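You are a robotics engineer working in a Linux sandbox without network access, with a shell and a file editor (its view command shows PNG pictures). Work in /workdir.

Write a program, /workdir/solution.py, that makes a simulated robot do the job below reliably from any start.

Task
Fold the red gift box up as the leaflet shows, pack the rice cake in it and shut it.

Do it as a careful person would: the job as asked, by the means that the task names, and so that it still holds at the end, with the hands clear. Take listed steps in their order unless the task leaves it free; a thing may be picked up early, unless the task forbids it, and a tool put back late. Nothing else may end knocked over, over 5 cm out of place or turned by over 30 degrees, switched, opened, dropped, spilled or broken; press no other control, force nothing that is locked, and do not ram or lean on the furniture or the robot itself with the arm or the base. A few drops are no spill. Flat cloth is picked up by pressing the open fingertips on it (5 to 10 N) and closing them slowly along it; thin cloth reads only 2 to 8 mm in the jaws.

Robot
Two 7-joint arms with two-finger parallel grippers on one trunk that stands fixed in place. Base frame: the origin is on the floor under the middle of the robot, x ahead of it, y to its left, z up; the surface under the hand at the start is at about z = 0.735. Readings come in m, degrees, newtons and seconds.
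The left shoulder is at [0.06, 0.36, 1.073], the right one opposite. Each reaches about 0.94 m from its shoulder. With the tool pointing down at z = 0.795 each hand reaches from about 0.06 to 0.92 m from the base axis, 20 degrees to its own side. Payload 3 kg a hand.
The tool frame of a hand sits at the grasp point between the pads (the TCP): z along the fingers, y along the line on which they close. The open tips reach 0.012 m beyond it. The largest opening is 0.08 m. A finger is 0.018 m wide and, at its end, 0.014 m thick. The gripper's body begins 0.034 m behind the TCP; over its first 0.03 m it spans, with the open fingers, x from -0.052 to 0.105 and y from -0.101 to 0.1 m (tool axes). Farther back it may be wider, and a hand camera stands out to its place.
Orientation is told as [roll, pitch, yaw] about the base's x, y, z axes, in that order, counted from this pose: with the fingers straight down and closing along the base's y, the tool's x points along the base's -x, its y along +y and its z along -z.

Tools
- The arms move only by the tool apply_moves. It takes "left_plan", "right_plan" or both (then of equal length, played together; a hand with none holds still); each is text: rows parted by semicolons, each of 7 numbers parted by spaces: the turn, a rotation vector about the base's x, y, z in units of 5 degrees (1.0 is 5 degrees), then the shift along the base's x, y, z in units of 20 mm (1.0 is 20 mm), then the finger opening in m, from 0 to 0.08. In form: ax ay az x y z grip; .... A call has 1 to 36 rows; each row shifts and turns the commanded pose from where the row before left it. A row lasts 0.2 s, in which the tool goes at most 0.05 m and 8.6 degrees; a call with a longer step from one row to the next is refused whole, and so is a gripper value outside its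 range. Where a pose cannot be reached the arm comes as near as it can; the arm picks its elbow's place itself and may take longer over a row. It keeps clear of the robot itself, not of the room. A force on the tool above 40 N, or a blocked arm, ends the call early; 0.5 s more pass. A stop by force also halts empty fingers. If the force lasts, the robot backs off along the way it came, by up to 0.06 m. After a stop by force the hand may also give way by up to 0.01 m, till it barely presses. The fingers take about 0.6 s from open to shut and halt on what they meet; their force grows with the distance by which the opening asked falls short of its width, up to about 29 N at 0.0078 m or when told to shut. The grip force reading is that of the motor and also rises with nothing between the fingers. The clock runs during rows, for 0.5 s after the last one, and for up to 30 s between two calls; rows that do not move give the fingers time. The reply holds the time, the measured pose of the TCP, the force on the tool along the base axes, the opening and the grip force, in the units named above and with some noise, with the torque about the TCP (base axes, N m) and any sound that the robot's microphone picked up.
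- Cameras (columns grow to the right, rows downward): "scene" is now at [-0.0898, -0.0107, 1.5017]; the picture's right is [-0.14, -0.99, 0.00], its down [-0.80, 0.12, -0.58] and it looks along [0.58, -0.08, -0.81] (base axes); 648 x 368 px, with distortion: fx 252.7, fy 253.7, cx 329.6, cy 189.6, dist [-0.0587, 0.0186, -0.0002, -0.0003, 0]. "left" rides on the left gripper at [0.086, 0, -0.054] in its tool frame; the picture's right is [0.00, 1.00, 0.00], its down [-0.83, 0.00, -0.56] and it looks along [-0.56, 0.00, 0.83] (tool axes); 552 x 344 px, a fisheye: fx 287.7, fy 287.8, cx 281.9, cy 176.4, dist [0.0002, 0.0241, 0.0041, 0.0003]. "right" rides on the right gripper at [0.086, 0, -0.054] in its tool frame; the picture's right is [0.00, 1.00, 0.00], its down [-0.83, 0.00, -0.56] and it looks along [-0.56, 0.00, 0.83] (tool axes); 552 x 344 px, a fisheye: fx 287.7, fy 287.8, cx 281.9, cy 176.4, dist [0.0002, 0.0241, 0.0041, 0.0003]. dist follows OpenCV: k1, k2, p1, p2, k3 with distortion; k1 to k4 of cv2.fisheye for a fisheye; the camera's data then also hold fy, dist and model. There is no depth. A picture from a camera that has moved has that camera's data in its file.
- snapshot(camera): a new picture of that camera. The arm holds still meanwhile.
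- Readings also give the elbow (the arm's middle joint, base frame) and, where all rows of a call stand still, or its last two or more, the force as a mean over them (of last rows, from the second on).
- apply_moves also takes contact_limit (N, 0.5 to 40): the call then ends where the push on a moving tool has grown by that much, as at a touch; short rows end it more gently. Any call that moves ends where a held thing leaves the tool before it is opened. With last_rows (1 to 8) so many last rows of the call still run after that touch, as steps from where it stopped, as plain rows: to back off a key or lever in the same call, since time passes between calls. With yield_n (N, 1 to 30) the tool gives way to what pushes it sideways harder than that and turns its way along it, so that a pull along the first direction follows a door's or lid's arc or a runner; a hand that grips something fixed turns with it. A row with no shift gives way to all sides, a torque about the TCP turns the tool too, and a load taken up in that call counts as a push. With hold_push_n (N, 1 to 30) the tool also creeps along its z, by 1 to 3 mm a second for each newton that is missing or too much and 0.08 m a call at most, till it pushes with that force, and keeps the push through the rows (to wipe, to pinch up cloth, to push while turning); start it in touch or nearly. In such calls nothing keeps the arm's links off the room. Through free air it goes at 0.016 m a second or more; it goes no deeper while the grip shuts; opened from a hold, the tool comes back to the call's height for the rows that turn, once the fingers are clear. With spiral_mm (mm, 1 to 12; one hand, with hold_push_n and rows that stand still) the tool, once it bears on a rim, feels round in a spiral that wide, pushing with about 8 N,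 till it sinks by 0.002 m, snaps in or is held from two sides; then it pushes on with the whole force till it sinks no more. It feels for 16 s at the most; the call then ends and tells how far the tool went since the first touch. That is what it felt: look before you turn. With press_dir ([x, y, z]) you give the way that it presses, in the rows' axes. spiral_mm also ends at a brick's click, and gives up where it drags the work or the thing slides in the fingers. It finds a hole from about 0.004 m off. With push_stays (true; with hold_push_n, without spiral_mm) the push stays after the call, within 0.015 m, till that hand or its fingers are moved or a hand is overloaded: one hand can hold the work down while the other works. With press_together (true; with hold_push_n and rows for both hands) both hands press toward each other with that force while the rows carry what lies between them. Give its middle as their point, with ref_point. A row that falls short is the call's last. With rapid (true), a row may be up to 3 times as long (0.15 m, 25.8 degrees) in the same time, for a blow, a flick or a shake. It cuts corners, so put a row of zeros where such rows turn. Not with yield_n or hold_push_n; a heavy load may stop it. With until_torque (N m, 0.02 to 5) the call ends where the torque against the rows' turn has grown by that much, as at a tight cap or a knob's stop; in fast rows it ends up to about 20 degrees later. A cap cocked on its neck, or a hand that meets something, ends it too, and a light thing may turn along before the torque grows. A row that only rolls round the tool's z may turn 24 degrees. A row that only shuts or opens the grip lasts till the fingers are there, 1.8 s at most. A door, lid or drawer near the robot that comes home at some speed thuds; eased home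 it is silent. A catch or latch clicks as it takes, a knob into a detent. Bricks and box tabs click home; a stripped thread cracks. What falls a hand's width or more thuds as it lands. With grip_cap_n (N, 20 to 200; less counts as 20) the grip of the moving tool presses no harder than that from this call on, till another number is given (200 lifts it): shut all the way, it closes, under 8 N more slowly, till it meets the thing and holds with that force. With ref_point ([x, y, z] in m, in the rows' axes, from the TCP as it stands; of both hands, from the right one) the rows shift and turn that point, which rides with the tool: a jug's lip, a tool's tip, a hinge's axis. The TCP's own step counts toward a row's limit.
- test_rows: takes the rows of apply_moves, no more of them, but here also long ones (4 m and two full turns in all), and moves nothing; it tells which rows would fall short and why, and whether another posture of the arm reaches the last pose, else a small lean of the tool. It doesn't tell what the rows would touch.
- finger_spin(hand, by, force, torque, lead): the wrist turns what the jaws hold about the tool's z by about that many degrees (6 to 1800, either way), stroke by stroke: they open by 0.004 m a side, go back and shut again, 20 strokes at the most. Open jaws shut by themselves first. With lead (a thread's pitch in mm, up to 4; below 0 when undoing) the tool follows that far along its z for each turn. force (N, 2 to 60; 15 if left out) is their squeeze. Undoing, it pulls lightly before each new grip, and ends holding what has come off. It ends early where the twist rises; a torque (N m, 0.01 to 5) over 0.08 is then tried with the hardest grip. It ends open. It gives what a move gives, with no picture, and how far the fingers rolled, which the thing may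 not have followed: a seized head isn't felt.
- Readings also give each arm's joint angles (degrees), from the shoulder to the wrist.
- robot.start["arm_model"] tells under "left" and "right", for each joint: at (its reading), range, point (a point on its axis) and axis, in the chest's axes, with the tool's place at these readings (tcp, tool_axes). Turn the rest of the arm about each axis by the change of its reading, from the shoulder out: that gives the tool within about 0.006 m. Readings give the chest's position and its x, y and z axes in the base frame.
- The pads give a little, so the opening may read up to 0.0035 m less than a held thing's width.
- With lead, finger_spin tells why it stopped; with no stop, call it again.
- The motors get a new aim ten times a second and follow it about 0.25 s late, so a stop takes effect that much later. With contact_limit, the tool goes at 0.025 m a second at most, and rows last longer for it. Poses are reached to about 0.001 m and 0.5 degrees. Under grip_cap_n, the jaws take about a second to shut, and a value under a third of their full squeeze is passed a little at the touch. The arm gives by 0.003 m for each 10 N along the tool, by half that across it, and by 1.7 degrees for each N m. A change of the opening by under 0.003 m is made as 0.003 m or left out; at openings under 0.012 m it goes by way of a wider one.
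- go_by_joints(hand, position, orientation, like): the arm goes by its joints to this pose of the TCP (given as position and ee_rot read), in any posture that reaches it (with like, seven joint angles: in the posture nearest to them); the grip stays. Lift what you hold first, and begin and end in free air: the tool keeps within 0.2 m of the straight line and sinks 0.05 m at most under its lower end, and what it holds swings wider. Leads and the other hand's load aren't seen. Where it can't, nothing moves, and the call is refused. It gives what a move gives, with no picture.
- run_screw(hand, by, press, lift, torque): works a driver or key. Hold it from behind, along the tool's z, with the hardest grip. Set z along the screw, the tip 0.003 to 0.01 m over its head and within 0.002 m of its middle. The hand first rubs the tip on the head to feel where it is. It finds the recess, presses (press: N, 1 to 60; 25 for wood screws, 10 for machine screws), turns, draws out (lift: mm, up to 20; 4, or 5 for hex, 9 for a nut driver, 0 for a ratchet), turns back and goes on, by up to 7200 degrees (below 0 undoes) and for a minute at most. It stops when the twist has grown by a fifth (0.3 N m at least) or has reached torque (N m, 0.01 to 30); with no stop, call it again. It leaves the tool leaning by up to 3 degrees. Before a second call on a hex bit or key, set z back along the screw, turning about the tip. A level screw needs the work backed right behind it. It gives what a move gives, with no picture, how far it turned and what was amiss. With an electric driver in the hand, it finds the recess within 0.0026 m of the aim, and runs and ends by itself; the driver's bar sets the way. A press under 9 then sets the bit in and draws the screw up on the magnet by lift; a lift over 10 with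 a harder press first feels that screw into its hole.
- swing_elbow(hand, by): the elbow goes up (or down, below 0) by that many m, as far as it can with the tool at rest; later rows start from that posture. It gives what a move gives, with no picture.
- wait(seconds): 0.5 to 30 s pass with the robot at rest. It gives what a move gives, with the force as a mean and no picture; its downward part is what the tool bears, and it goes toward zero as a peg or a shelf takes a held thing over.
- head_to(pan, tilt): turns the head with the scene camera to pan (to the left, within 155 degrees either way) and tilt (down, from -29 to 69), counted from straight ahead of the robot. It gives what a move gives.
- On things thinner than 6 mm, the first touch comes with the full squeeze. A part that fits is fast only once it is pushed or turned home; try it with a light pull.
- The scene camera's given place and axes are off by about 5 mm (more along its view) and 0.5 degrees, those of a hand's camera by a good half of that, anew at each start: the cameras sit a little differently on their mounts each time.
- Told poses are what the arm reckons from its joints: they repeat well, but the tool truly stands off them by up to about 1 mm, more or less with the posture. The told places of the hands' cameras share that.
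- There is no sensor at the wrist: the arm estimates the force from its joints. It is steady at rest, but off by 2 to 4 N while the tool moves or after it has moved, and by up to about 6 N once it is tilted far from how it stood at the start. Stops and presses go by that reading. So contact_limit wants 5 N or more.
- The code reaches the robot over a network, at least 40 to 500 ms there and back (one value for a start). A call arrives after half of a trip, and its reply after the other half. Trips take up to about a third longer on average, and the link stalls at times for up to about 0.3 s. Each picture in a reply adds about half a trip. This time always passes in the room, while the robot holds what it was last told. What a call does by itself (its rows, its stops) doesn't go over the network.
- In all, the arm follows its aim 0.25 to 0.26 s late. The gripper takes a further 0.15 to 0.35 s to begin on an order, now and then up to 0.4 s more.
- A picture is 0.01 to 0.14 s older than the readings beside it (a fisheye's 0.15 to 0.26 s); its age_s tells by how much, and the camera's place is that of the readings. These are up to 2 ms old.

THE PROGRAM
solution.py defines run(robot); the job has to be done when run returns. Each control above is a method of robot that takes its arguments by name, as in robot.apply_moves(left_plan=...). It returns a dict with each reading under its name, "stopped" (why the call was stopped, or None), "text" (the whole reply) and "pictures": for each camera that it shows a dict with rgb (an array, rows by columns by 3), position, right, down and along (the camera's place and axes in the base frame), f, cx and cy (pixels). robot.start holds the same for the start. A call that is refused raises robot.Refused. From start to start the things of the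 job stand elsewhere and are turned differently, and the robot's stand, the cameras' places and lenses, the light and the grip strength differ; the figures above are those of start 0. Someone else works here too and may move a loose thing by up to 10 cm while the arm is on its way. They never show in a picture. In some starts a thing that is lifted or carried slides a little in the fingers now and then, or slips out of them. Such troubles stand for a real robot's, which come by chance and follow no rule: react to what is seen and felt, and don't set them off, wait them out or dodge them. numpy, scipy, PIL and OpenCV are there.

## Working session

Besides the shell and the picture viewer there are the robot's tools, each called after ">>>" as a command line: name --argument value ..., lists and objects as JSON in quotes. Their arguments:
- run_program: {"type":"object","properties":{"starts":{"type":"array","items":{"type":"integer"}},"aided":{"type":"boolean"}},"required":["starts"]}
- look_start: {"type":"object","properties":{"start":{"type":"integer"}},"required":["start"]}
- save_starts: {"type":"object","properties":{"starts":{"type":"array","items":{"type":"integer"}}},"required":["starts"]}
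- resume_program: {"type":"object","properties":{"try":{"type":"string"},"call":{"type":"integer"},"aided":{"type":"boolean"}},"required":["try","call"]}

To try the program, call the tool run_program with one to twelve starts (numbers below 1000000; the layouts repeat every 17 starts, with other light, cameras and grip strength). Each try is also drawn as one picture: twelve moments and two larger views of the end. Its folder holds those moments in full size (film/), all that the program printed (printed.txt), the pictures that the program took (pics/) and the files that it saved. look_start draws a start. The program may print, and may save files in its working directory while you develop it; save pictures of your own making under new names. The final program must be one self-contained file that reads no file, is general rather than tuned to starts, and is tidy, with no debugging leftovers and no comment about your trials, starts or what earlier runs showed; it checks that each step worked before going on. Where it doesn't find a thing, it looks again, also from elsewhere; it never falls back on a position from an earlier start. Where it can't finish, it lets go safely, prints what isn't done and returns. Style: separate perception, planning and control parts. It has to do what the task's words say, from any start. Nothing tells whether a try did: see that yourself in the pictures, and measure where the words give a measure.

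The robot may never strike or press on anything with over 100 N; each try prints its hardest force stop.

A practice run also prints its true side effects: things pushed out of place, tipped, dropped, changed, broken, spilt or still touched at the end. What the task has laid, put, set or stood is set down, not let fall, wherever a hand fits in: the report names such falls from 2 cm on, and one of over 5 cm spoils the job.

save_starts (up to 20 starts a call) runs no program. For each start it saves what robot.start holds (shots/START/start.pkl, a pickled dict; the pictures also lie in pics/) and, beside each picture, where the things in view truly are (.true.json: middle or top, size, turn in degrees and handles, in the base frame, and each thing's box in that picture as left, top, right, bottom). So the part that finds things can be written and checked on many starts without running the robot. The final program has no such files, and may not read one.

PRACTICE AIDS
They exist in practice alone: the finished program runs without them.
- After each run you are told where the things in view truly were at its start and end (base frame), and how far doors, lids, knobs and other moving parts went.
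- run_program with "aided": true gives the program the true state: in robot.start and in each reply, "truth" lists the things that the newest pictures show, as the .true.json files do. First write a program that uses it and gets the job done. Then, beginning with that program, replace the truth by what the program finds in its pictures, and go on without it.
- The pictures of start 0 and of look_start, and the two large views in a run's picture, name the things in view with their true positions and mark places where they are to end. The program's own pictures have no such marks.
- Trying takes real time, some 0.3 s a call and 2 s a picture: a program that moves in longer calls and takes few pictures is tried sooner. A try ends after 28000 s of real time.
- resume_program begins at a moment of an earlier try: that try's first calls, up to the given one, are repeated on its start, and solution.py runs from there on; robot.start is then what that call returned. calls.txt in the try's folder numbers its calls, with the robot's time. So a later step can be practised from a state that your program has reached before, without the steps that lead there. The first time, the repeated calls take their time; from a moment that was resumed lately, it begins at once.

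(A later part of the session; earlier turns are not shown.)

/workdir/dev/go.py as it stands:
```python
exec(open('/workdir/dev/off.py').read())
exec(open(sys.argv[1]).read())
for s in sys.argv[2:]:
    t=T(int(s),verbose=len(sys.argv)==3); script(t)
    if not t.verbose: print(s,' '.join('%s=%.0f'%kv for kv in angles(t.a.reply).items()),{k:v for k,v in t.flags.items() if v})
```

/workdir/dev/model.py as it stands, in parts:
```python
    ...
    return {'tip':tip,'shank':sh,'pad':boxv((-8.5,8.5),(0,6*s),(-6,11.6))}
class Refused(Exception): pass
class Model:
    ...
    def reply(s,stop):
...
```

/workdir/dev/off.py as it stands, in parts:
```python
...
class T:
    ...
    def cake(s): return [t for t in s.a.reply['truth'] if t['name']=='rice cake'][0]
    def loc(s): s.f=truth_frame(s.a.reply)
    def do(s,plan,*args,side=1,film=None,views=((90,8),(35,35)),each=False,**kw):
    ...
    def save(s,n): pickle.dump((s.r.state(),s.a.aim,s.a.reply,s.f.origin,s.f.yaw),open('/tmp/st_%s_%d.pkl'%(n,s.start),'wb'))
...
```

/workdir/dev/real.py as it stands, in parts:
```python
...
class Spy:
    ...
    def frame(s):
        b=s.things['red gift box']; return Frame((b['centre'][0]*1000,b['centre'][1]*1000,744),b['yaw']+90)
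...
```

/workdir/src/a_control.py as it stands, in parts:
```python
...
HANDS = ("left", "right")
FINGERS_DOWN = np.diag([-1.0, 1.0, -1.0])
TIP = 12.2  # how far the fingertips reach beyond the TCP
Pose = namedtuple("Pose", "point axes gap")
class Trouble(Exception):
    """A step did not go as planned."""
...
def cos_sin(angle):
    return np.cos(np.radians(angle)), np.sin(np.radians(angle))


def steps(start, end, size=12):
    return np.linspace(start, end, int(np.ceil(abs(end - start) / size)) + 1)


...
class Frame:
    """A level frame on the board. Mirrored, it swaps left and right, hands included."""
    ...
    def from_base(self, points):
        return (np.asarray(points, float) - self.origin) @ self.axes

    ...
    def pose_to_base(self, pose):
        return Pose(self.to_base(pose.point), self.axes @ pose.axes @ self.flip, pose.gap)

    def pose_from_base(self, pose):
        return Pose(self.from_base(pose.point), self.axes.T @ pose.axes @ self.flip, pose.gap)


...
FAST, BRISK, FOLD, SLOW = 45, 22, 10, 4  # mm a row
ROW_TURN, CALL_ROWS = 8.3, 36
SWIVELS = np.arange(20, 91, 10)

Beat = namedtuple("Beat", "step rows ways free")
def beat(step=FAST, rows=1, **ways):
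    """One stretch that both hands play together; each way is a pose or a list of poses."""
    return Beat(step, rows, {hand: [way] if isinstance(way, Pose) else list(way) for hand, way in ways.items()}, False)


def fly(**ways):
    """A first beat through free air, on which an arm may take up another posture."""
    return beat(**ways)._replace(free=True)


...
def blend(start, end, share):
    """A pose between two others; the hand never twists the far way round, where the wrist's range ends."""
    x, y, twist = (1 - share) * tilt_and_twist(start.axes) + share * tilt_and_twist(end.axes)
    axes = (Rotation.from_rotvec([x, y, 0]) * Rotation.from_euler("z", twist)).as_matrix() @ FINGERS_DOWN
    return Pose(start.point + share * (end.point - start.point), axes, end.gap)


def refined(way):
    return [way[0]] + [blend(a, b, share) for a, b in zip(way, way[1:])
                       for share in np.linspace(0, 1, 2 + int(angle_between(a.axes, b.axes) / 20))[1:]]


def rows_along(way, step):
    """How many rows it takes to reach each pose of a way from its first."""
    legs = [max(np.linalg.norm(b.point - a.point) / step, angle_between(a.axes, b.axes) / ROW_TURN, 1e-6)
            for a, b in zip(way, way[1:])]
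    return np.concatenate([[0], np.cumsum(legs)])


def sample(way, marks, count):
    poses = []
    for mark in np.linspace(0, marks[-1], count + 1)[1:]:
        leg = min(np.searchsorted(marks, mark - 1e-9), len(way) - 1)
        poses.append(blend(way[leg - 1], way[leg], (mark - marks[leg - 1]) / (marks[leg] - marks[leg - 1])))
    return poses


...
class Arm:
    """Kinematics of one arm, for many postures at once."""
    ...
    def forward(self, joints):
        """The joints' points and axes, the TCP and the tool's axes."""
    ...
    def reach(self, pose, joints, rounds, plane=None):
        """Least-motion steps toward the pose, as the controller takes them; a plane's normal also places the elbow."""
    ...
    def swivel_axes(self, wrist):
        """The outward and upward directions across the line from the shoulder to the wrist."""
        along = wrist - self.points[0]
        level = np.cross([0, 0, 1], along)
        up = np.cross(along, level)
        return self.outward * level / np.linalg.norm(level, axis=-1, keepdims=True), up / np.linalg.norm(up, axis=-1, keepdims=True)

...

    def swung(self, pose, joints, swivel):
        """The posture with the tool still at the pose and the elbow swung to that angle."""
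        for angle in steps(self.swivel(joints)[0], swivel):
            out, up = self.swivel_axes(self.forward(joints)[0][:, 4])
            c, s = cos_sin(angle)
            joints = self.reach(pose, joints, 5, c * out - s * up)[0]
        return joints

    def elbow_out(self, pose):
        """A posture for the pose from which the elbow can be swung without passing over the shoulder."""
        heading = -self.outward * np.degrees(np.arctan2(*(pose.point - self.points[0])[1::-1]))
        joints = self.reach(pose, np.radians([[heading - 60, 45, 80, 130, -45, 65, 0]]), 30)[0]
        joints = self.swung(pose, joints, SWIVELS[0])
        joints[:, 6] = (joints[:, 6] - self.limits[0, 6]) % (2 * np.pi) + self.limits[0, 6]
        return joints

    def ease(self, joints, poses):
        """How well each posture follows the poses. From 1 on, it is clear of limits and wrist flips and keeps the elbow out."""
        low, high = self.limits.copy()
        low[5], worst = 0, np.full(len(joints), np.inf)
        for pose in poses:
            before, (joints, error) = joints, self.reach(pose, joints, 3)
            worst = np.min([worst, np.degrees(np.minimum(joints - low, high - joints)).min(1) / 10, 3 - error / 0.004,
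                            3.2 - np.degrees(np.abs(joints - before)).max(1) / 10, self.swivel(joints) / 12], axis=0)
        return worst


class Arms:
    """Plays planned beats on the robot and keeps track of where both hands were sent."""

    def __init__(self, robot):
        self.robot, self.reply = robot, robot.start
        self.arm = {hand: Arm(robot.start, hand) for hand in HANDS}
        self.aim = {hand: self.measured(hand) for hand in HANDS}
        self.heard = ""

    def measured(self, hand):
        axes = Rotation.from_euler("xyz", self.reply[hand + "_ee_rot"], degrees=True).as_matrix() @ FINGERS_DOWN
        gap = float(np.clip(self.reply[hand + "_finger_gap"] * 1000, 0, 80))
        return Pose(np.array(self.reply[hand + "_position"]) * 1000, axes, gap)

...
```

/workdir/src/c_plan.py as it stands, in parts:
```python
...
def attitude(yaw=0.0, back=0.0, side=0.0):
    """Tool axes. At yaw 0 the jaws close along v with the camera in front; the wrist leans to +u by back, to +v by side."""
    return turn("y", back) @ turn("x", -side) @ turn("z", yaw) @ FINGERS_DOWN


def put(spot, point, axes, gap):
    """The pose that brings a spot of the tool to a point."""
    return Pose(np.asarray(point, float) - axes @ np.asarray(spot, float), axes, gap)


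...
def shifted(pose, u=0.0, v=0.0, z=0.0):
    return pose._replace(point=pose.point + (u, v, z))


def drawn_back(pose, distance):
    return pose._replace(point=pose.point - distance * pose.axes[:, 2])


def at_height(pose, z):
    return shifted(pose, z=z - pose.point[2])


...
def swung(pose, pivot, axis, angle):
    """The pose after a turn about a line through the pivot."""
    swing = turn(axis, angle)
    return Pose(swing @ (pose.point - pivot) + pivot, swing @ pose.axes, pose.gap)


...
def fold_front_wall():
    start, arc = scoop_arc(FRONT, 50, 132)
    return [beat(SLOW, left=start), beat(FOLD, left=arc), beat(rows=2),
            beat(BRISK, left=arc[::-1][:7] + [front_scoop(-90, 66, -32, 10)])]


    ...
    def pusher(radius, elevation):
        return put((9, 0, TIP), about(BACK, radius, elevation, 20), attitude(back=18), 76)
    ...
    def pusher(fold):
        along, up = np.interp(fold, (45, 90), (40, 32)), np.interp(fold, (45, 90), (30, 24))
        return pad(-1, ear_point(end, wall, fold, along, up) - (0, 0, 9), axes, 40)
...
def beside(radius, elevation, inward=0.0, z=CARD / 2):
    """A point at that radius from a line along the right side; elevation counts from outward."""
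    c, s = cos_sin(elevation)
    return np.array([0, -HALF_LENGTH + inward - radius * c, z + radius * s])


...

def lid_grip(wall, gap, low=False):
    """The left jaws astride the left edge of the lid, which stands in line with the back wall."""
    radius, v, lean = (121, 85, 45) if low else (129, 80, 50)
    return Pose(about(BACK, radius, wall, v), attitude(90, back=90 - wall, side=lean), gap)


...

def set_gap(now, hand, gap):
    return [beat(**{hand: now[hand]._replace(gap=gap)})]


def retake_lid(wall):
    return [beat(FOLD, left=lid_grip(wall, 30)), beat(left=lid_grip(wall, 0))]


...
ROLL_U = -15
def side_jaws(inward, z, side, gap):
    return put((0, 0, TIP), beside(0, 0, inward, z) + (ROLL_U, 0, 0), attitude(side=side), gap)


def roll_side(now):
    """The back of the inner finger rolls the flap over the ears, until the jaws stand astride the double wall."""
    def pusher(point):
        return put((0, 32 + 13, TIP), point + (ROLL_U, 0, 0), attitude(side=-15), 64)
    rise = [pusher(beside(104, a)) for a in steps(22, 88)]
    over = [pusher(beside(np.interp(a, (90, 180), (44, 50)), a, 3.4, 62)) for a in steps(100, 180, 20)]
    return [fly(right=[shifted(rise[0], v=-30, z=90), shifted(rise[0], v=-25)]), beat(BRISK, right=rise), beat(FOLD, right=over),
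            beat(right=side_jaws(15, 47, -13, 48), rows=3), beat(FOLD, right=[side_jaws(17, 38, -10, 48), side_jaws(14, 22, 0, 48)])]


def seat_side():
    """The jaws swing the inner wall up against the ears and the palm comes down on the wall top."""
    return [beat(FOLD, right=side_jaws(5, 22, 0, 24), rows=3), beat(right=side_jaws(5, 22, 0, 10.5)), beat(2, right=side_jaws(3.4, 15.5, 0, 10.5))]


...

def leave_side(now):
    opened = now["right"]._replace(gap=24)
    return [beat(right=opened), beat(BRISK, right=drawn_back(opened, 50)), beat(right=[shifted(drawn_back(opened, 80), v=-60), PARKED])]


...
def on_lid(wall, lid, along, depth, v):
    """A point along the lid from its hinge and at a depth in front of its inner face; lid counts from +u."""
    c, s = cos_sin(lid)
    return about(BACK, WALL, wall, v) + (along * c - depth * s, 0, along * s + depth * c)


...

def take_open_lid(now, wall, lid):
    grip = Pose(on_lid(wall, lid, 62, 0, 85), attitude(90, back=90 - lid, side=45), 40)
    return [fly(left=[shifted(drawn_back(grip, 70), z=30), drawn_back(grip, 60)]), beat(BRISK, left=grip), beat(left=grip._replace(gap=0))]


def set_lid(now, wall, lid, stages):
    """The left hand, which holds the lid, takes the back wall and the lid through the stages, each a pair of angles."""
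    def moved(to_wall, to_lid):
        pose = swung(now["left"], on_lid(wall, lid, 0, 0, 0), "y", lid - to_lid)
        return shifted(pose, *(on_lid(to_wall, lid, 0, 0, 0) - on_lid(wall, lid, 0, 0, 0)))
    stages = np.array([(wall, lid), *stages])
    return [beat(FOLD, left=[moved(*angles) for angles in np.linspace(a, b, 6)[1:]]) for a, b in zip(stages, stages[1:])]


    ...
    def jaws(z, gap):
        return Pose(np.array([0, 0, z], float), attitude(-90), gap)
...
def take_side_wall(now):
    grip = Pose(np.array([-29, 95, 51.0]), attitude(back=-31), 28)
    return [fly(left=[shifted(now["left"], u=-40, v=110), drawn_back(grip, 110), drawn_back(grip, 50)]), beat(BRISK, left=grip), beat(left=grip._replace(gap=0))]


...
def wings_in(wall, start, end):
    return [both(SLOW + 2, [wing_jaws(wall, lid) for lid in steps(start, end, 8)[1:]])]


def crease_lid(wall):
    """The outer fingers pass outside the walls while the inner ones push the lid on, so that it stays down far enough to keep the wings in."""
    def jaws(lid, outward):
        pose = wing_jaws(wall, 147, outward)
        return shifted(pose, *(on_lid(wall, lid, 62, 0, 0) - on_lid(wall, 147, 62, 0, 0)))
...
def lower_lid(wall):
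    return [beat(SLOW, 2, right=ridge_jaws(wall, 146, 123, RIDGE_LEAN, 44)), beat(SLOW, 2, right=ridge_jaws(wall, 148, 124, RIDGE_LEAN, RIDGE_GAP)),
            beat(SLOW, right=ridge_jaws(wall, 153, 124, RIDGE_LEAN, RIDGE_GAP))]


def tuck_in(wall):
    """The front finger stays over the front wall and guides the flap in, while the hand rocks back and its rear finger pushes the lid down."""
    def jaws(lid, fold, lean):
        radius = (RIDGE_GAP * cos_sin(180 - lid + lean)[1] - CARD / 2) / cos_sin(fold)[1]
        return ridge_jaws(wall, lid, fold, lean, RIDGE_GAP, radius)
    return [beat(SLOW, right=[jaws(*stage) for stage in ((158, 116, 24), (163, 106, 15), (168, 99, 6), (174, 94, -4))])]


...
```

View /workdir/dev/a.png

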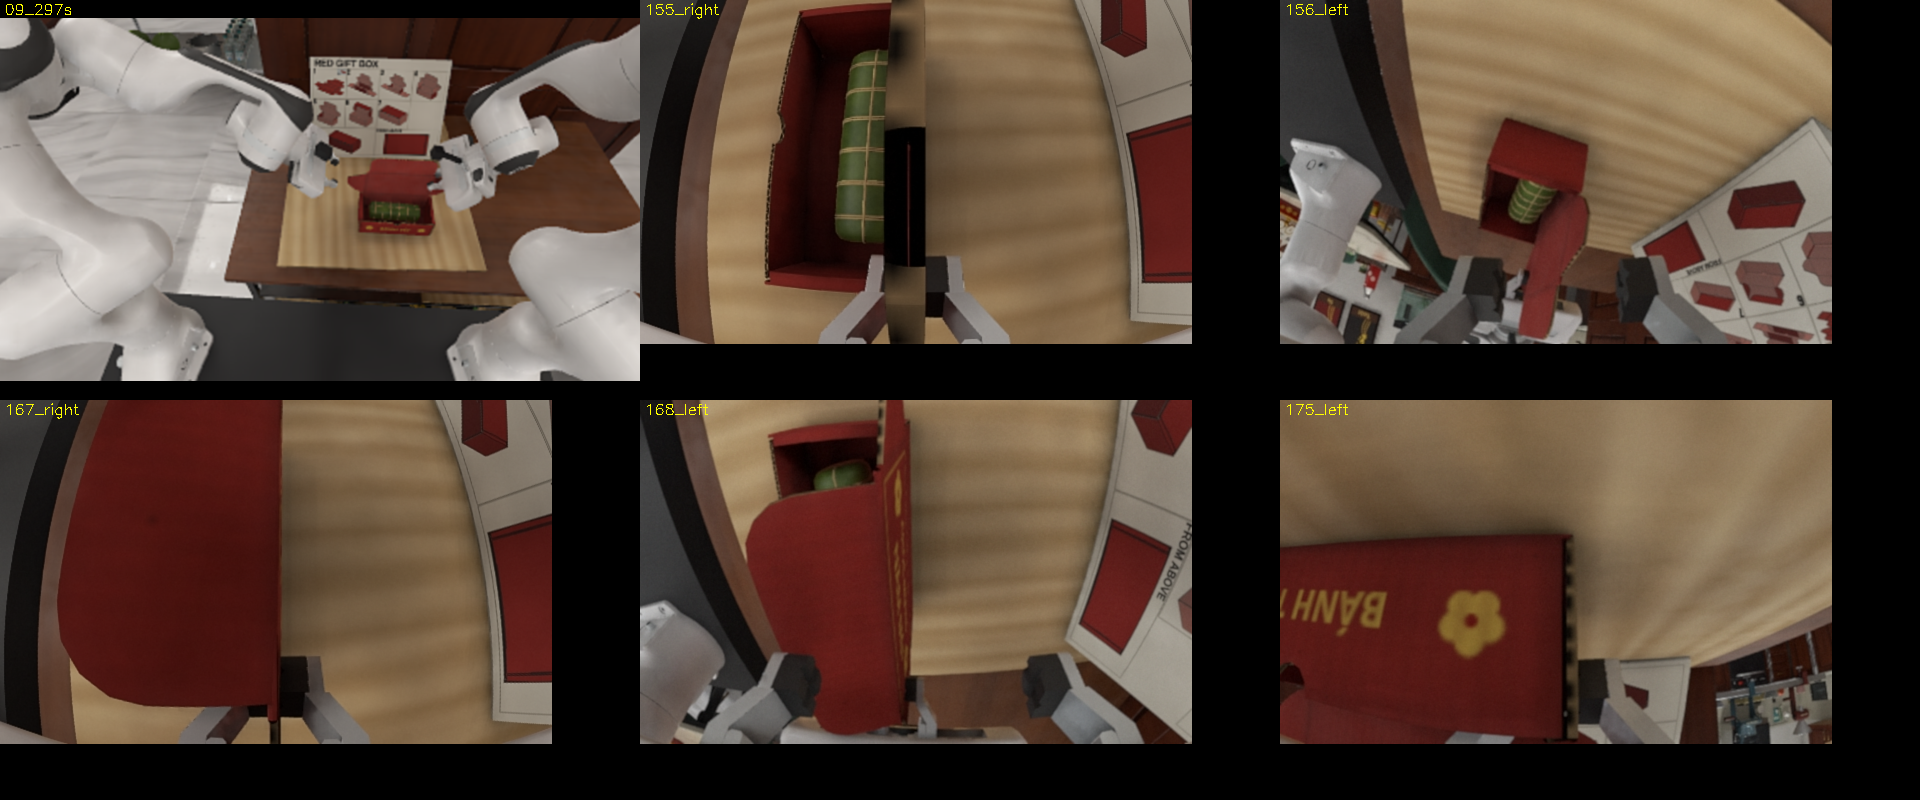

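```bash
cd /workdir; cp src/a_control.py dev/a_control_old3.py; cp src/c_plan.py dev/c_plan_old4.py; python3 - <<'E'
s=open('src/a_control.py').read()
i=s.index('    def swung(self, pose, joints, swivel)')
s=s[:i]+'''    def swung(self, pose, joints, swivel):
        """The postures with the tool still at the pose and the elbow swung to the given angles, which must be near."""
        out, up = self.swivel_axes(self.forward(joints)[0][:, 4])
        c, s = cos_sin(np.reshape(swivel, (-1, 1)))
        return self.reach(pose, joints, 4, c * out - s * up)[0]

    def swings(self, pose, joints):
        """For each posture, itself and those to which the elbow can be swung without meeting a limit or flipping the wrist."""
        found = [joints]
        for step in (-10, 10):
            now = joints
            for _ in range(7):
                swivel = self.swivel(now) + step
                then = self.swung(pose, now, swivel)
                free = (self.room(then) > np.minimum(0.5, self.room(now))) & (np.abs(then - now).max(1) < 0.5)
                now = np.where((free & (np.abs(swivel - 55) < np.maximum(40, np.abs(swivel - step - 55))))[:, None], then, now)
                found.append(now)
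        return np.stack(found, 1)

    def elbow_out(self, pose):
        """A posture for the pose from which the elbow can be swung without passing over the shoulder."""
        heading = -self.outward * np.degrees(np.arctan2(*(pose.point - self.points[0])[1::-1]))
        joints = self.reach(pose, np.radians([[heading - 60, 45, 80, 130, -45, 65, 0]]), 30)[0]
        for swivel in steps(self.swivel(joints)[0], 20):
            joints = self.swung(pose, joints, swivel)
        joints[:, 6] = (joints[:, 6] - self.limits[0, 6]) % (2 * np.pi) + self.limits[0, 6]
        return joints

    def room(self, joints):
        """The least distance of a joint from its limit, or of the wrist from lying straight, in tens of degrees."""
        low, high = self.limits
        return np.degrees(np.minimum(np.minimum(joints - low, high - joints).min(1), joints[:, 5])) / 10

    def follow(self, joints, poses):
        """Where each posture ends after the poses, and its ease on the way: from 1 on, it has room and keeps the elbow out."""
        ease = np.full(len(joints), np.inf)
        for pose in poses:
            before, (joints, error) = joints, self.reach(pose, joints, 3)
            ease = np.min([ease, self.room(joints), 3 - error / 0.004, 3.2 - np.degrees(np.abs(joints - before)).max(1) / 10,
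                           self.swivel(joints) / 12], axis=0)
        return joints, ease


class Arms:
    """Plays planned beats on the robot and keeps track of where both hands were sent."""

    def __init__(self, robot):
        self.robot, self.reply = robot, robot.start
        self.arm = {hand: Arm(robot.start, hand) for hand in HANDS}
        self.aim = {hand: self.measured(hand) for hand in HANDS}
        self.heard = ""

    def call(self, control, **arguments):
        try:
            self.reply = getattr(self.robot, control)(**arguments)
        except self.robot.Refused as refusal:
            raise Trouble(str(refusal)) from refusal
        self.heard += self.reply["text"].partition("heard:")[2]

    def measured(self, hand):
        axes = Rotation.from_euler("xyz", self.reply[hand + "_ee_rot"], degrees=True).as_matrix() @ FINGERS_DOWN
        return Pose(np.array(self.reply[hand + "_position"]) * 1000, axes, float(np.clip(self.gap(hand), 0, 80)))

    def gap(self, hand):
        return self.reply[hand + "_finger_gap"] * 1000

    def grip(self, hand):
        return self.reply[hand + "_grip_force"]

    def force(self, hand):
        return np.array(self.reply[hand + "_force"])

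    def joints(self, hand):
        return np.radians([self.reply[hand + "_joint angles"]])

    def aimed(self, frame):
        return {hand: frame.pose_from_base(self.aim[frame.hand(hand)]) for hand in HANDS}

    def settle(self, hand):
        """Takes the hand's pose as its aim, which is what the controller does at a stop and at a release."""
        self.aim[hand] = self.measured(hand)._replace(gap=self.aim[hand].gap)

    def tracks(self, frame, beats):
        """The pose of each hand after every row, beginning with the one it starts from."""
        tracks = {hand: [self.aim[hand]] for hand in HANDS}
        for step, least, ways, _ in beats:
            ways = {frame.hand(hand): refined([tracks[frame.hand(hand)][-1]] + [frame.pose_to_base(pose) for pose in way])
                    for hand, way in ways.items()}
            marks = {hand: rows_along(way, step) for hand, way in ways.items()}
            count = max([least] + [int(np.ceil(mark[-1] - 0.01)) for mark in marks.values()])
            for hand, track in tracks.items():
                track += sample(ways[hand], marks[hand], count) if hand in ways else [track[-1]] * count
        return tracks

    def play(self, frame, beats, later=(), **options):
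        """Later beats are not played, but the elbows are placed to suit them too."""
        free = beats[0].free
        flight = len(self.tracks(frame, beats[:1])["left"]) if free and len(beats) + len(later) > 1 else 0
        hands = {frame.hand(hand) for each in (*beats, *later) for hand in each.ways}
        tracks = self.tracks(frame, [*beats, *later])
        whole = all([self.place_elbow(hand, tracks[hand], 1 if free else 0.3, flight) for hand in sorted(hands)])
        for hand in map(frame.hand, beats[0].ways if free else ()):
            if np.linalg.norm(self.force(hand)) < 7:
                self.settle(hand)
        self.send(self.tracks(frame, beats if whole else beats[:1]), options)
        if not whole:
            tracks = self.tracks(frame, [*beats[1:], *later])
            for hand in sorted(hands):
                self.place_elbow(hand, tracks[hand], 1, 0)
            self.send(self.tracks(frame, beats[1:]), options)

    def place_elbow(self, hand, track, enough, flight):
        """Swings the elbow, with the tool at rest, to where the arm follows the track best.

        Tells whether that will do, or another swing is due after the first poses of the track, the flight.
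        """
        arm, joints = self.arm[hand], self.joints(hand)
        if track[-1] is track[0] or arm.swivel(joints)[0] < 4 or arm.follow(joints, track[1:])[1][0] >= enough:
            return True
        postures = arm.swings(track[0], joints)[0]
        ease, whole = arm.follow(postures, track)[1], True
        if flight and ease.max() < 1:
            landed, first = arm.follow(postures, track[:flight])
            second = arm.follow(arm.swings(track[flight - 1], landed).reshape(-1, 7), track[flight - 1:])[1]
            in_two = np.minimum(first, second.reshape(len(postures), -1).max(1))
            if in_two.max() > ease.max() + 0.2:
                ease, whole = in_two, False
        rise = np.diff(arm.forward(postures)[0][:, 3, 2], prepend=arm.forward(joints)[0][0, 3, 2]).cumsum()
        best = np.argmax(np.minimum(ease, 1.8) + 0.2 * (np.abs(rise) < 1) - arm.swivel(postures) / 400)
        if abs(rise[best]) >= 1:
            self.call("swing_elbow", hand=hand, by=float(rise[best]) / 1000)
            self.settle(hand)
        return whole

    def send(self, tracks, options):
        """Card that gives way in the jaws is reported as a thing lost, and a hand that presses may be stopped by a jolt:
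        the rows go on after the first kind of stop, and once after the second.
        """
        jolts = 0
        while len(tracks["left"]) > 1:
            parts = {hand: track[:CALL_ROWS + 1] for hand, track in tracks.items()}
            moving = [hand for hand, part in parts.items() if part[-1] is not part[0]] or HANDS
            self.call("apply_moves", **options, **{hand + "_plan": ";".join(map(row_text, parts[hand], parts[hand][1:])) for hand in moving})
            stop = self.reply["stopped"] or ""
            self.aim = {hand: part[-1] for hand, part in parts.items()}
            if not stop and "out of reach" not in self.reply["text"]:
                tracks = {hand: track[CALL_ROWS:] for hand, track in tracks.items()}
                continue
            rows = min([len(parts["left"]) - 1] + [int(row) for row in re.findall(r"row (\\d+)", stop)])
            self.aim = {hand: self.measured(hand)._replace(gap=parts[hand][rows].gap) for hand in HANDS}
            jolts += "held thing left" not in stop
            if not stop or jolts > 1:
                raise Trouble(stop or "a hand fell short")
            reached = rows - np.argmin([sum(np.linalg.norm(parts[hand][row].point - self.aim[hand].point) for hand in moving).round()
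                                        for row in range(rows, 0, -1)])
            tracks = {hand: [self.aim[hand]] + [blend(self.aim[hand], track[reached], share) for share in (1 / 3, 2 / 3)] + track[reached:]
                      for hand, track in tracks.items()}

    def spread_elbows(self):
        for hand, pose in self.aim.items():
            angles = Rotation.from_matrix(pose.axes @ FINGERS_DOWN).as_euler("xyz", degrees=True)
            self.call("go_by_joints", hand=hand, position=list(pose.point / 1000), orientation=list(angles),
                      like=list(np.degrees(self.arm[hand].elbow_out(pose)[0])))
'''
s=s.replace("SWIVELS = np.arange(20, 91, 10)\n","")
s=s.replace("rise = np.diff(arm.forward(postures)[0][:, 3, 2], prepend=arm.forward(joints)[0][0, 3, 2]).cumsum()","rise = arm.forward(postures)[0][:, 3, 2] - arm.forward(joints)[0][0, 3, 2]")
open('src/a_control.py','w').write(s)

s=open('src/c_plan.py').read()
s=s.replace("rise = [pusher(beside(104, a)) for a in steps(22, 88)]","rise = [pusher(beside(104, a)) for a in steps(6, 88)]")
s=s.replace("shifted(rise[0], v=-30, z=90), shifted(rise[0], v=-25)]","shifted(rise[0], v=-34, z=110), shifted(rise[0], v=-30)]")
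i=s.index('def seat_side'); j=s.index('def leave_side')
s=s[:i]+'''DOUBLE_WALL = 9.3


def seat_side():
    return [beat(FOLD, right=side_jaws(5, 22, 0, 24), rows=3)]


def squeeze_side(gap, z=22):
    """The jaws swing the inner wall up against the ears, which brings its tab over the slot."""
    return [beat(SLOW, right=side_jaws(4, z, 0, 15)), beat(right=side_jaws(4, z, 0, gap)), beat(rows=2)]


def press_side(gap, z):
    """The palm comes down on the wall top."""
    return [beat(2, right=side_jaws(4, z, 0, gap)), beat(rows=2)]


'''+s[j:]
i=s.index('def lid_grip'); j=s.index('def set_gap')
s=s[:i]+'''def lid_grip(wall, lid, gap, low=False):
    """The left jaws astride the left edge of the lid; they reach past the wing at its upper end."""
    along, v, lean = (62, 85, 45) if low else (70, 80, 50)
    return Pose(on_lid(wall, lid, along, 0, v), attitude(90, back=90 - lid, side=lean), gap)


def take_lid(now, wall, lid, low=False):
    grip = lid_grip(wall, lid, 46, low)
    return [fly(left=[at_height(now["left"], 190), drawn_back(grip, 70)]), beat(BRISK, left=grip), beat(left=grip._replace(gap=0))]


'''+s[j:]
s=s.replace('''def retake_lid(wall):
    return [beat(FOLD, left=lid_grip(wall, 30)), beat(left=lid_grip(wall, 0))]''','''def retake_lid(wall, lid):
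    return [beat(FOLD, left=lid_grip(wall, lid, 30)), beat(left=lid_grip(wall, lid, 0))]''')
i=s.index('def take_open_lid'); j=s.index('def set_lid'); s=s[:i]+s[j:]
s=s.replace("np.array([-29, 95, 51.0]), attitude(back=-31), 28)","np.array([-31, 95, 51.0]), attitude(back=-26), 28)")
open('src/c_plan.py','w').write(s)
E
cat > dev/r12.py <<'E'
def BL(t): A=t.angles(); return A['B'],A['B']+A['Lid']
def part1(t):
    t.a.spread_elbows()
    t.do(survey,0); t.do(survey,1); t.do(slide_forward,40); t.loc()
    t.do(ease_back_crease,later=fold_front_wall()); t.do(fold_front_wall); t.loc(); t.do(hold_side_flap); t.do(fold_back_wall); t.loc()
    t.do(take_front_wall,62,70); t.loc()
    t.do(carry,np.clip(470-t.f0.origin[0],-10,float(os.environ.get('U',50)))-t.f0.from_base(t.f.origin)[0],-30,0); t.loc(); t.save('walls')
    A=t.angles(); t.do(fold_ear,1,A['B']+3); t.do(fold_ear,-1,A['F']); t.do(raise_side,224,4); t.loc()
    t.B=B=t.angles()['B']+3; t.do(take_lid,B,B,side=-1,later=[beat(left=lid_grip(88,88,0))]); t.do(let_go_front); t.loc(); t.save('lid')
    t.do(fold_ear,-1,62,side=-1); t.do(fold_ear,1,B+1,side=-1)
    t.do(set_gap,'left',30,side=-1); t.loc(); t.do(retake_lid,B,B,side=-1)
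    t.do(raise_side,98,6.5,side=-1); t.save('flaps')
def latch(t,side):
    t.do(seat_side,side=side); t.do(squeeze_side,7,side=side); t.do(press_side,7,10.5,side=side); t.do(squeeze_side,0,20,side=side)
def part2(t,lid=85):
    t.do(swing_lid,lid-t.B,side=-1); t.loc(); t.save('swung')
    t.do(bar_side,side=-1); t.loc(); t.do(let_go_lid,side=-1)
    t.do(roll_side); t.loc(); latch(t,1); t.do(leave_side); t.loc()
    t.do(take_lid,*BL(t),True,side=-1); t.do(lift_bar,side=-1); t.loc(); t.save('half')
    t.do(roll_side,side=-1); t.loc(); latch(t,-1); t.loc(); t.save('body')
def cake_frame(t):
    c=t.cake(); yaw=(c['yaw']-t.f.yaw)%180-90
    return Frame(np.array(c['centre'])*1000,t.f.yaw+yaw)
def part3(t,**k):
    t.do(let_go_lid,side=-1); t.loc(); B,L=BL(t); t.do(fold_wing,B,L+3,**k); t.do(push_lid_back,B,each=[4],**k)
    t.do(leave_side,side=-1); t.loc()
    f=t.f; t.f=cake_frame(t); t.do(take_cake,34.2); t.f=f
    t.do(lay_cake,34.2,each=[3,4],**k); t.loc(); t.save('cake')
def part4(t,**k):
    B,L=BL(t); t.do(take_lid,B,L,True,later=[beat(left=lid_grip(88,115,0,True))],**k); t.loc()
    t.do(set_lid,B,L,[(88,112),(88,89)],**k); t.loc(); t.save('up')
    t.do(fold_tuck,*BL(t),side=-1,**k); t.loc(); t.save('tuck')
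    t.do(take_side_wall,side=-1,**k); t.do(let_go_lid); t.loc(); B,L=BL(t)
    t.do(fold_wing,B,L+3,side=-1,**k); t.loc(); t.save('wings')
def part5(t,**k):
    t.do(park,side=-1); t.do(leave_side); t.loc(); B,L=BL(t)
    t.do(take_wings,B,L,later=wings_in(B,L,147)+crease_lid(B),**k); t.do(wings_in,B,L,147,**k); t.do(crease_lid,B,each=[1],**k); t.loc(); t.save('in')
def part6(t,**k):
    B,L=BL(t); k=dict(k,side=-1)
    t.do(hold_wall_top,**k); t.do(take_ridge,B,L,later=lower_lid(B)+tuck_in(B),**k); t.save('ridge')
    t.do(lower_lid,B,**k); t.do(tuck_in,B,**k); t.do(press_lid,59,**k); t.do(park); t.do(park,side=-1)
def script(t): part1(t); part2(t); part3(t); part4(t); part5(t); part6(t)
E
sed -i 's/^class Refused(Exception): pass/class Refused(Exception): pass/' dev/model.py
(python3 dev/go.py dev/r12.py 15 14 3 > /tmp/o1.txt 2>&1 &); python3 dev/go.py dev/r12.py 10 | sed "s/HS[lr]=1 \?/H /g" | sed -n '/let_go_lid/,$p' | tail -28 | cut -c1-170;  python3 dev/go.py dev/r12.py 2 4 > /tmp/o2.txt 2>&1; sleep 8; cat /tmp/o1.txt /tmp/o2.txt | sed "s/HS[lr]=1 \?//g; s/'[a-z_0-9-]*': '',\? \?//g" | cut -c1-500
```

```text
let_go_lid t=170 d[  6. -36.] y4.1 t0 | F=86 Lid=0 lfe=67 lbe=72 | Lshank-/lfe=15 Ltip-/lfe=12 Rblack/rw=1 Rbody/T=2
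fold_wing t=181 d[-26.  10.] y-9.6 t0 | B=66 | Lid/Rtip-=1
push_lid_back.0 t=187 d[-35.  16.] y-10.0 t20 | B=33 Lid=-7 | Lbody/lfe=3 Lshank-/lfe=1 Ltip+/core=2 Rtip+/T=15 Rtip-/T=14
push_lid_back.4 t=192 d[-38.  16.] y-9.7 t0 | B=49 Lid=0 T=1 | Rtip-/T=2
leave_side t=195 d[-32.  13.] y-9.3 t22 |  | Lshank-/lbe=7 Ltip-/lbe=7 Ltip-/lfe=1
take_cake t=202 d[  43. -188.] y37.8 t52 |  | Ltip+/core=25 Ltip-/core=25
lay_cake.0 t=207 d[30. -9.] y1.9 t0 |  | F/Ltip-=43 F/cake=4 TROUBLE stopped in row 5: force on the tool passed its limit (left hand)
lay_cake.3 t=208 d[30. -8.] y2.1 t0 | B=54 | F/Ltip-=53 Ltip+/core=16 Ltip-/core=17 cake/floor=32 TROUBLE stopped in row 2: force on the tool passed its limit (left hand)
lay_cake.4 t=210 d[30. -8.] y2.1 t0 |  | 
take_lid t=219 d[-0.  0.] y0.0 t0 |  | !q7l=1 H Lid/Ltip+=30 Lid/Ltip-=30 Ltip+/lw=2 Ltip-/lw=5
set_lid t=222 d[ 1. -0.] y0.3 t0 | B=88 | !q7l=1 cake/floor=3 rbe/rt=20
fold_tuck t=228 d[-4.  0.] y-0.6 t0 | B=86 Lid=3 T=65 | Rtip+/T=10
take_side_wall t=235 d[-0.  0.] y-0.0 t0 |  | !q4r=1 !reachr=59 H Rtip+/ri=36 Rtip-/ro=33 cake/floor=1
let_go_lid t=236 d[0. 0.] y-0.2 t0 | Lid=5 lw=-2 | 
fold_wing t=249 d[-0.  0.] y-0.0 t0 | lw=72 | H Ltip+/lw=9 Rtip-/ro=44
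park t=251 d[ 0. -0.] y-0.0 t0 |  | Rtip+/ri=35 Rtip-/ro=33
leave_side t=256 d[ 0. -0.] y0.0 t0 |  | !q4r=1 !reachr=14 H cake/floor=1
take_wings t=262 d[ -1. -11.] y-0.7 t0 | lw=82 | Lid/Ltip-=2 Lid/Rtip+=1 Ltip+/lw=2 Rshank-/rw=2
wings_in t=264 d[  4. -12.] y2.5 t0 | Lid=61 lw=75 rw=-13 | Lid/Rtip+=11 Rshank-/rw=8
crease_lid.0 t=267 d[  3. -32.] y5.4 t0 | Lid=73 lfe=66 lw=73 rt=92 | B/rt=9 Lid/Rshank-=16 Lid/Rtip+=40 Rtip-/ri=10 rt/rw=20
crease_lid.1 t=269 d[  3. -33.] y5.6 t0 | B=87 Lid=34 rw=-2 rt=90 | Rtip-/rw=1 cake/floor=1
hold_wall_top t=274 d[ 5. 18.] y11.9 t0 | B=83 Lid=48 rw=9 | Rbody/rw=10 Rtip-/rw=9
take_ridge t=284 d[19. 23.] y15.9 t0 | B=87 Lid=63 T=86 rw=-3 | F/cake=1 Ltip-/T=4
lower_lid t=286 d[20. 26.] y16.1 t1 | Lid=79 T=73 rw=-16 | Lid/Ltip+=10 Ltip-/T=10 rt/rw=20
tuck_in t=288 d[16. 28.] y16.9 t3 | B=90 Lid=84 T=57 rw=-20 | B/rt=10 Ltip-/T=4 Rshank-/rw=2
press_lid t=291 d[15. 27.] y17.2 t6 | Lid=54 T=64 rw=-1 | B/rt=15 F/T=16 F/rt=9 Lid/Ltip+=24 Rbody/rw=2
park t=293 d[15. 27.] y17.2 t6 | rw=-6 | Lid/Ltip+=2
park t=295 d[15. 27.] y17.2 t0 | B=88 Lid=42 | cake/floor=3 core/floor=9
15 F=86 B=87 Lid=32 T=57 lfe=77 lbe=79 lw=-2 lo=34 lt=47 li=2 rfe=89 rbe=89 rw=-1 ro=90 rt=90 ri=90 {'leave_side1': '!q1r=1 !q5r=1 !reachr=256', 'roll_side-1': ' TROUBLE stopped in row 4: force on the tool passed its limit (left hand)', 'seat_side-1': ' TROUBLE stopped in row 4: force on the tool passed its limit (left hand)', 'squeeze_side-1': ' TROUBLE stopped in row 3: force on the tool passed its limit (left hand)', 'push_lid_back1': ' TROUBLE stopped in row 3: force on the tool passed its l
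14 F=86 B=87 Lid=42 T=63 lfe=32 lbe=41 lw=46 lo=-0 lt=13 li=-0 rfe=89 rbe=89 rw=-9 ro=90 rt=90 ri=90 {'leave_side1': '!q4r=1 !reachr=5 ', 'roll_side-1': ' TROUBLE stopped in row 4: force on the tool passed its limit (left hand)', 'seat_side-1': ' TROUBLE stopped in row 4: force on the tool passed its limit (left hand)', 'press_side-1': ' TROUBLE stopped in row 9: force on the tool passed its limit (left hand)', 'push_lid_back1': ' TROUBLE stopped in row 3: force on the tool passed its limit (rig
3 F=86 B=86 Lid=43 T=63 lfe=72 lbe=72 lw=71 lo=22 lt=47 li=3 rfe=89 rbe=89 rw=-5 ro=90 rt=90 ri=90 {'leave_side1': '!q1l=1 !reachl=1196', 'roll_side-1': ' TROUBLE stopped in row 4: force on the tool passed its limit (left hand)', 'seat_side-1': ' TROUBLE stopped in row 4: force on the tool passed its limit (left hand)', 'lay_cake1': '!q2l=1 !reachl=225', 'take_lid1': '!q1l=1 !q2l=1 !q4l=1 !reachl=1763', 'set_lid1': '!q1l=1 !reachl=1744', 'fold_tuck-1': '!q1l=1 !reachl=1767', 'take_side_wall-1': 
2 F=84 B=87 Lid=36 T=0 lfe=59 lbe=70 lw=-2 lo=17 lt=47 li=2 rfe=89 rbe=89 rw=-33 ro=90 rt=90 ri=90 {'leave_side1': '!q4r=1 ', 'roll_side-1': ' TROUBLE stopped in row 4: force on the tool passed its limit (left hand)', 'seat_side-1': ' TROUBLE stopped in row 4: force on the tool passed its limit (left hand)', 'press_side-1': ' TROUBLE stopped in row 3: force on the tool passed its limit (left hand)', 'push_lid_back1': ' TROUBLE stopped in row 3: force on the tool passed its limit (right hand)', '
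4 F=85 B=86 Lid=46 T=65 lfe=31 lbe=47 lw=36 lo=-0 lt=13 li=6 rfe=89 rbe=89 rw=-21 ro=90 rt=90 ri=90 {'leave_side1': '!q1r=1 !q4r=1 !reachr=162', 'roll_side-1': ' TROUBLE stopped in row 4: force on the tool passed its limit (left hand)', 'seat_side-1': ' TROUBLE stopped in row 4: force on the tool passed its limit (left hand)', 'squeeze_side-1': ' TROUBLE stopped in row 5: force on the tool passed its limit (left hand)', 'press_side-1': ' TROUBLE stopped in row 9: force on the tool passed its lim
```

```bash
cd /workdir
python3 - <<'E'
s=open('src/c_plan.py').read()
i=s.index('def roll_side'); j=s.index('DOUBLE_WALL')
s=s[:i]+'''def roll_side(pinned):
    """The back of the inner finger rolls the flap over the ears, until the jaws stand astride the double wall.

    A flap that the ears pin down is first lifted with the jaws shut, so that the outer finger clears the board.
    """
    def pusher(point, lean=15, gap=64):
        return put((0, gap / 2 + 13, TIP), point + (ROLL_U, 0, 0), attitude(side=-lean), gap)
    if pinned:
        rise = [pusher(beside(np.interp(a, (20, 55), (116, 104)), a), np.interp(a, (30, 70), (30, 15)), 0) for a in steps(7, 70, 9)]
        lift = [beat(FOLD, right=rise[:3]), beat(BRISK, right=rise[3:]), beat(right=pusher(beside(104, 74)), rows=3)]
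    else:
        rise = [pusher(beside(104, a)) for a in steps(30, 74)]
        lift = [beat(BRISK, right=rise)]
    over = [pusher(beside(np.interp(a, (90, 180), (44, 50)), a, 3.4, 62)) for a in steps(100, 180, 20)]
    return [fly(right=[at_height(shifted(rise[0], v=-34), 150), shifted(rise[0], v=-24)]), *lift, beat(BRISK, right=pusher(beside(104, 88))),
            beat(FOLD, right=over), beat(right=side_jaws(15, 47, -13, 48), rows=3),
            beat(FOLD, right=[side_jaws(17, 38, -10, 48), side_jaws(14, 22, 0, 48)])]


'''+s[j:]
open('src/c_plan.py','w').write(s)
s=open('dev/r12.py').read()
s=s.replace("t.do(roll_side); t.loc()","t.do(roll_side,True); t.loc()").replace("t.do(roll_side,side=-1)","t.do(roll_side,False,side=-1)")
open('dev/r12.py','w').write(s)
E
(python3 dev/go.py dev/r12.py 15 14 3 > /tmp/o1.txt 2>&1 &); python3 dev/go.py dev/r12.py 10 | sed "s/HS[lr]=1 \?/H /g" | sed -n '/bar_side/,$p' | cut -c1-150;  python3 dev/go.py dev/r12.py 2 4 > /tmp/o2.txt 2>&1; sleep 8; cat /tmp/o1.txt /tmp/o2.txt | sed "s/HS[lr]=1 \?//g; s/'[a-z_0-9-]*': '',\? \?//g" | cut -c1-420
```

```text
bar_side t=121 d[13. -6.] y-2.4 t0 | F=85 B=85 Lid=1 rfe=75 rbe=75 ro=34 | F/Lbody=15 F/Lshank+=9 F/Ltip+=1
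let_go_lid t=123 d[ 0. -1.] y-0.6 t0 | B=65 rfe=77 rbe=68 ro=41 | F/Lbody=23
roll_side t=134 d[ 3. -1.] y-0.5 t0 | F=81 rfe=89 rbe=88 ro=88 rt=92 ri=49 | Rbody/ri=6 Rshank+/ri=3 Rtip+/ri=5 rfe/rt=8
seat_side t=135 d[ 1. -0.] y0.4 t0 | rt=85 ri=79 | Lbody/lfe=1 Rtip-/ro=7
squeeze_side t=137 d[1. 0.] y0.4 t1 | ro=90 rt=90 ri=91 | rfe/rt=9
press_side t=139 d[1. 0.] y0.4 t0 |  | Rbody/rt=14
squeeze_side t=141 d[1. 1.] y0.4 t2 |  | Rtip+/ri=33 Rtip-/ro=34 rfe/ri=8
leave_side t=145 d[1. 1.] y0.3 t4 | F=85 | F/Lshank+=1
take_lid t=151 d[1. 0.] y0.1 t3 | F=84 B=61 | Lid/Rtip+=27 Lid/Rtip-=28 Rbody/rw=2 Rtip+/rw=6 Rtip-/rw=6
lift_bar t=154 d[ 1. -1.] y0.2 t2 | F=86 | Lbody/lfe=10
roll_side t=162 d[-0. -2.] y0.4 t1 | B=65 lfe=70 | Ltip+/core=23 Ltip+/lfe=1 Rbody/rw=2
seat_side t=163 d[-1. -1.] y0.4 t1 | lfe=76 | Ltip+/lfe=1
squeeze_side t=165 d[-2. -2.] y0.6 t1 | lfe=86 | 
press_side t=167 d[-2. -3.] y1.0 t1 |  | 
squeeze_side t=169 d[-4. -0.] y0.8 t1 | Lid=2 lfe=91 | Ltip+/lfe=38 Ltip-/lfe=37
let_go_lid t=171 d[-33.  -9.] y-15.6 t5 | Lid=0 lfe=75 rfe=87 | Lid/Rtip+=24 Ltip-/lfe=45 Rtip-/T=8
fold_wing t=182 d[-19.  -6.] y-8.5 t4 | B=81 lfe=67 rfe=89 | Lid/Rtip-=2 Ltip-/lfe=39 Rblack/T=11 Rbody/rw=4 rbe/rt=25
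push_lid_back.0 t=189 d[-22.  -3.] y-6.4 t1 | B=90 Lid=-66 T=-14 lfe=69 lbe=65 | B/rt=10 H Lbody/Lid=7 Lid/Rcam=17 Ltip-/lbe=11 Rbody/T=19 Rcam/T=34
push_lid_back.4 t=194 d[-14.  -9.] y-5.7 t0 | B=87 Lid=-31 T=-33 lfe=68 lbe=70 | !q4r=1 Ltip+/lfe=5 Ltip-/lfe=1 Rtip+/T=6
leave_side t=198 d[-13.  -9.] y-6.0 t0 |  | !q4r=1
take_cake t=205 d[ 231. -213.] y45.9 t0 |  | !q4r=1 Ltip+/core=10 Ltip-/core=10
lay_cake.0 t=209 d[ 0. -0.] y0.0 t4 | B=85 Lid=-34 | !q4r=1 F/Lbody=1 F/Lshank-=1 Lbody/Lid=2
lay_cake.3 t=210 d[-1. -0.] y-0.0 t1 | B=83 | !q4r=1 Ltip+/core=1 Ltip-/core=2 cake/floor=11
lay_cake.4 t=212 d[-1. -0.] y-0.0 t0 | B=86 Lid=-31 | !q4r=1
take_lid t=221 d[ 0. -0.] y0.0 t0 |  | !q4r=1 H Lid/Ltip+=30 Lid/Ltip-=29 Ltip+/lw=2 Ltip-/lw=4
set_lid t=224 d[0. 0.] y-0.2 t0 | B=88 Lid=1 | !q4r=1
fold_tuck t=230 d[-1.  0.] y-0.2 t0 |  | Rbody/T=16 Rtip+/T=13
take_side_wall t=236 d[-0.  0.] y0.1 t0 |  | !q4r=1 !reachr=126 H Rtip+/ri=34 Rtip-/ro=34
let_go_lid t=238 d[0. 0.] y-0.2 t0 | Lid=5 lw=-2 | !q4r=1 !reachr=23
fold_wing t=250 d[ 0. -0.] y-0.1 t0 | lw=72 | !q4r=1 !reachr=23 H Ltip+/lw=11 rfe/ro=7
park t=252 d[-0.  0.] y0.0 t0 |  | !q4r=1 !reachr=23 Rtip-/ro=32
leave_side t=256 d[-0.  0.] y0.0 t0 |  | !q1r=1 !q4r=1 !reachr=350
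take_wings t=262 d[-1. -7.] y-0.5 t0 | lw=90 | !q2r=1 !q4r=1 !reachr=44 Lid/Ltip-=2 Lid/Rtip+=1 Ltip+/lw=3 Rbody/T=4 Rshank-/rw=1
wings_in t=264 d[ 4. -9.] y2.0 t0 | Lid=62 lw=84 rw=-11 | Lid/Rtip+=10 Rshank-/rw=7
crease_lid.0 t=267 d[  1. -30.] y5.8 t0 | B=90 Lid=72 lfe=66 lw=73 rw=-14 rt=92 | B/rt=8 Lid/Rtip+=33 Lid/Rtip-=11 Rtip-/ri=12 Rtip-/rt=9 rt/rw=9
crease_lid.1 t=269 d[  1. -31.] y6.4 t0 | B=87 Lid=33 rw=-3 rt=90 | Rtip-/rw=1
hold_wall_top t=274 d[-34. -13.] y21.9 t0 | B=89 Lid=90 lfe=74 lbe=34 lw=21 rw=-7 rt=95 ri=86 | !q4r=1 !reachr=19 Lid/Rtip+=10 Rtip+/T=4 Rtip+/rw=7 Rt
take_ridge t=284 d[-33. -14.] y21.6 t0 | F=86 lfe=68 | !q4r=1 Lid/Rtip+=2 Rtip+/rw=1 cake/floor=3 floor/ri=6
lower_lid t=286 d[-36. -17.] y23.6 t0 | F=87 T=-22 lfe=61 lw=17 rw=-10 | !q4r=1 B/rt=40 Lbody/T=9 Lid/Ltip-=16 Rtip-/rw=35 floor/ri=23 rbe/ri=13 rfe/r
tuck_in t=288 d[-36. -18.] y24.0 t0 | T=-32 rw=-8 | !q4r=1 ri/rw=9
press_lid t=291 d[-36. -18.] y23.9 t0 |  | !q4r=1 Lid/Ltip+=4 Lid/Ltip-=27 rbe/ri=7
park t=293 d[-41. -24.] y20.2 t0 | Lid=58 T=-30 lfe=67 lbe=51 lw=37 rw=-7 rt=91 ri=90 | !q4r=1 !reachr=34 Lbody/T=2 Lid/Rtip+=4 Rtip-/rw=20 cake/floor
park t=295 d[-41. -24.] y20.2 t0 | B=88 Lid=45 T=-33 lbe=52 rw=-4 | !q4r=1 cake/floor=3
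15 F=86 B=87 Lid=89 T=89 lfe=89 lbe=89 lw=87 lo=89 lt=90 li=90 rfe=89 rbe=89 rw=87 ro=89 rt=90 ri=90 {'leave_side1': '!q4r=1 !reachr=13 ', 'take_lid1': '!q7l=1 ', 'set_lid1': '!q6l=1 !reachl=6 ', 'take_side_wall-1': '!q4r=1 !q7r=1 !reachr=49', 'let_go_lid1': '!q7r=1', 'fold_wing-1': '!q7r=1 '}
14 F=86 B=87 Lid=89 T=89 lfe=89 lbe=89 lw=87 lo=89 lt=90 li=90 rfe=89 rbe=89 rw=87 ro=89 rt=90 ri=90 {'leave_side1': '!q4r=1', 'take_lid1': '!q7l=1 ', }
3 F=86 B=87 Lid=89 T=89 lfe=89 lbe=89 lw=87 lo=89 lt=90 li=90 rfe=89 rbe=89 rw=87 ro=89 rt=90 ri=90 {'take_lid1': '!q7l=1 !reachl=9 ', 'take_side_wall-1': '!q4r=1 ', }
2 F=86 B=87 Lid=89 T=89 lfe=89 lbe=89 lw=87 lo=89 lt=90 li=90 rfe=89 rbe=89 rw=87 ro=89 rt=90 ri=90 {'leave_side1': '!q4r=1', 'take_lid1': '!q7l=1 ', }
4 F=86 B=87 Lid=89 T=89 lfe=89 lbe=89 lw=87 lo=89 lt=90 li=90 rfe=89 rbe=89 rw=87 ro=89 rt=90 ri=90 {'leave_side1': '!q4r=1 ', 'take_lid1': '!q7l=1 ', 'set_lid1': '!q6l=1 !reachl=4 ', 'take_side_wall-1': '!q4r=1 !reachr=11', }
```

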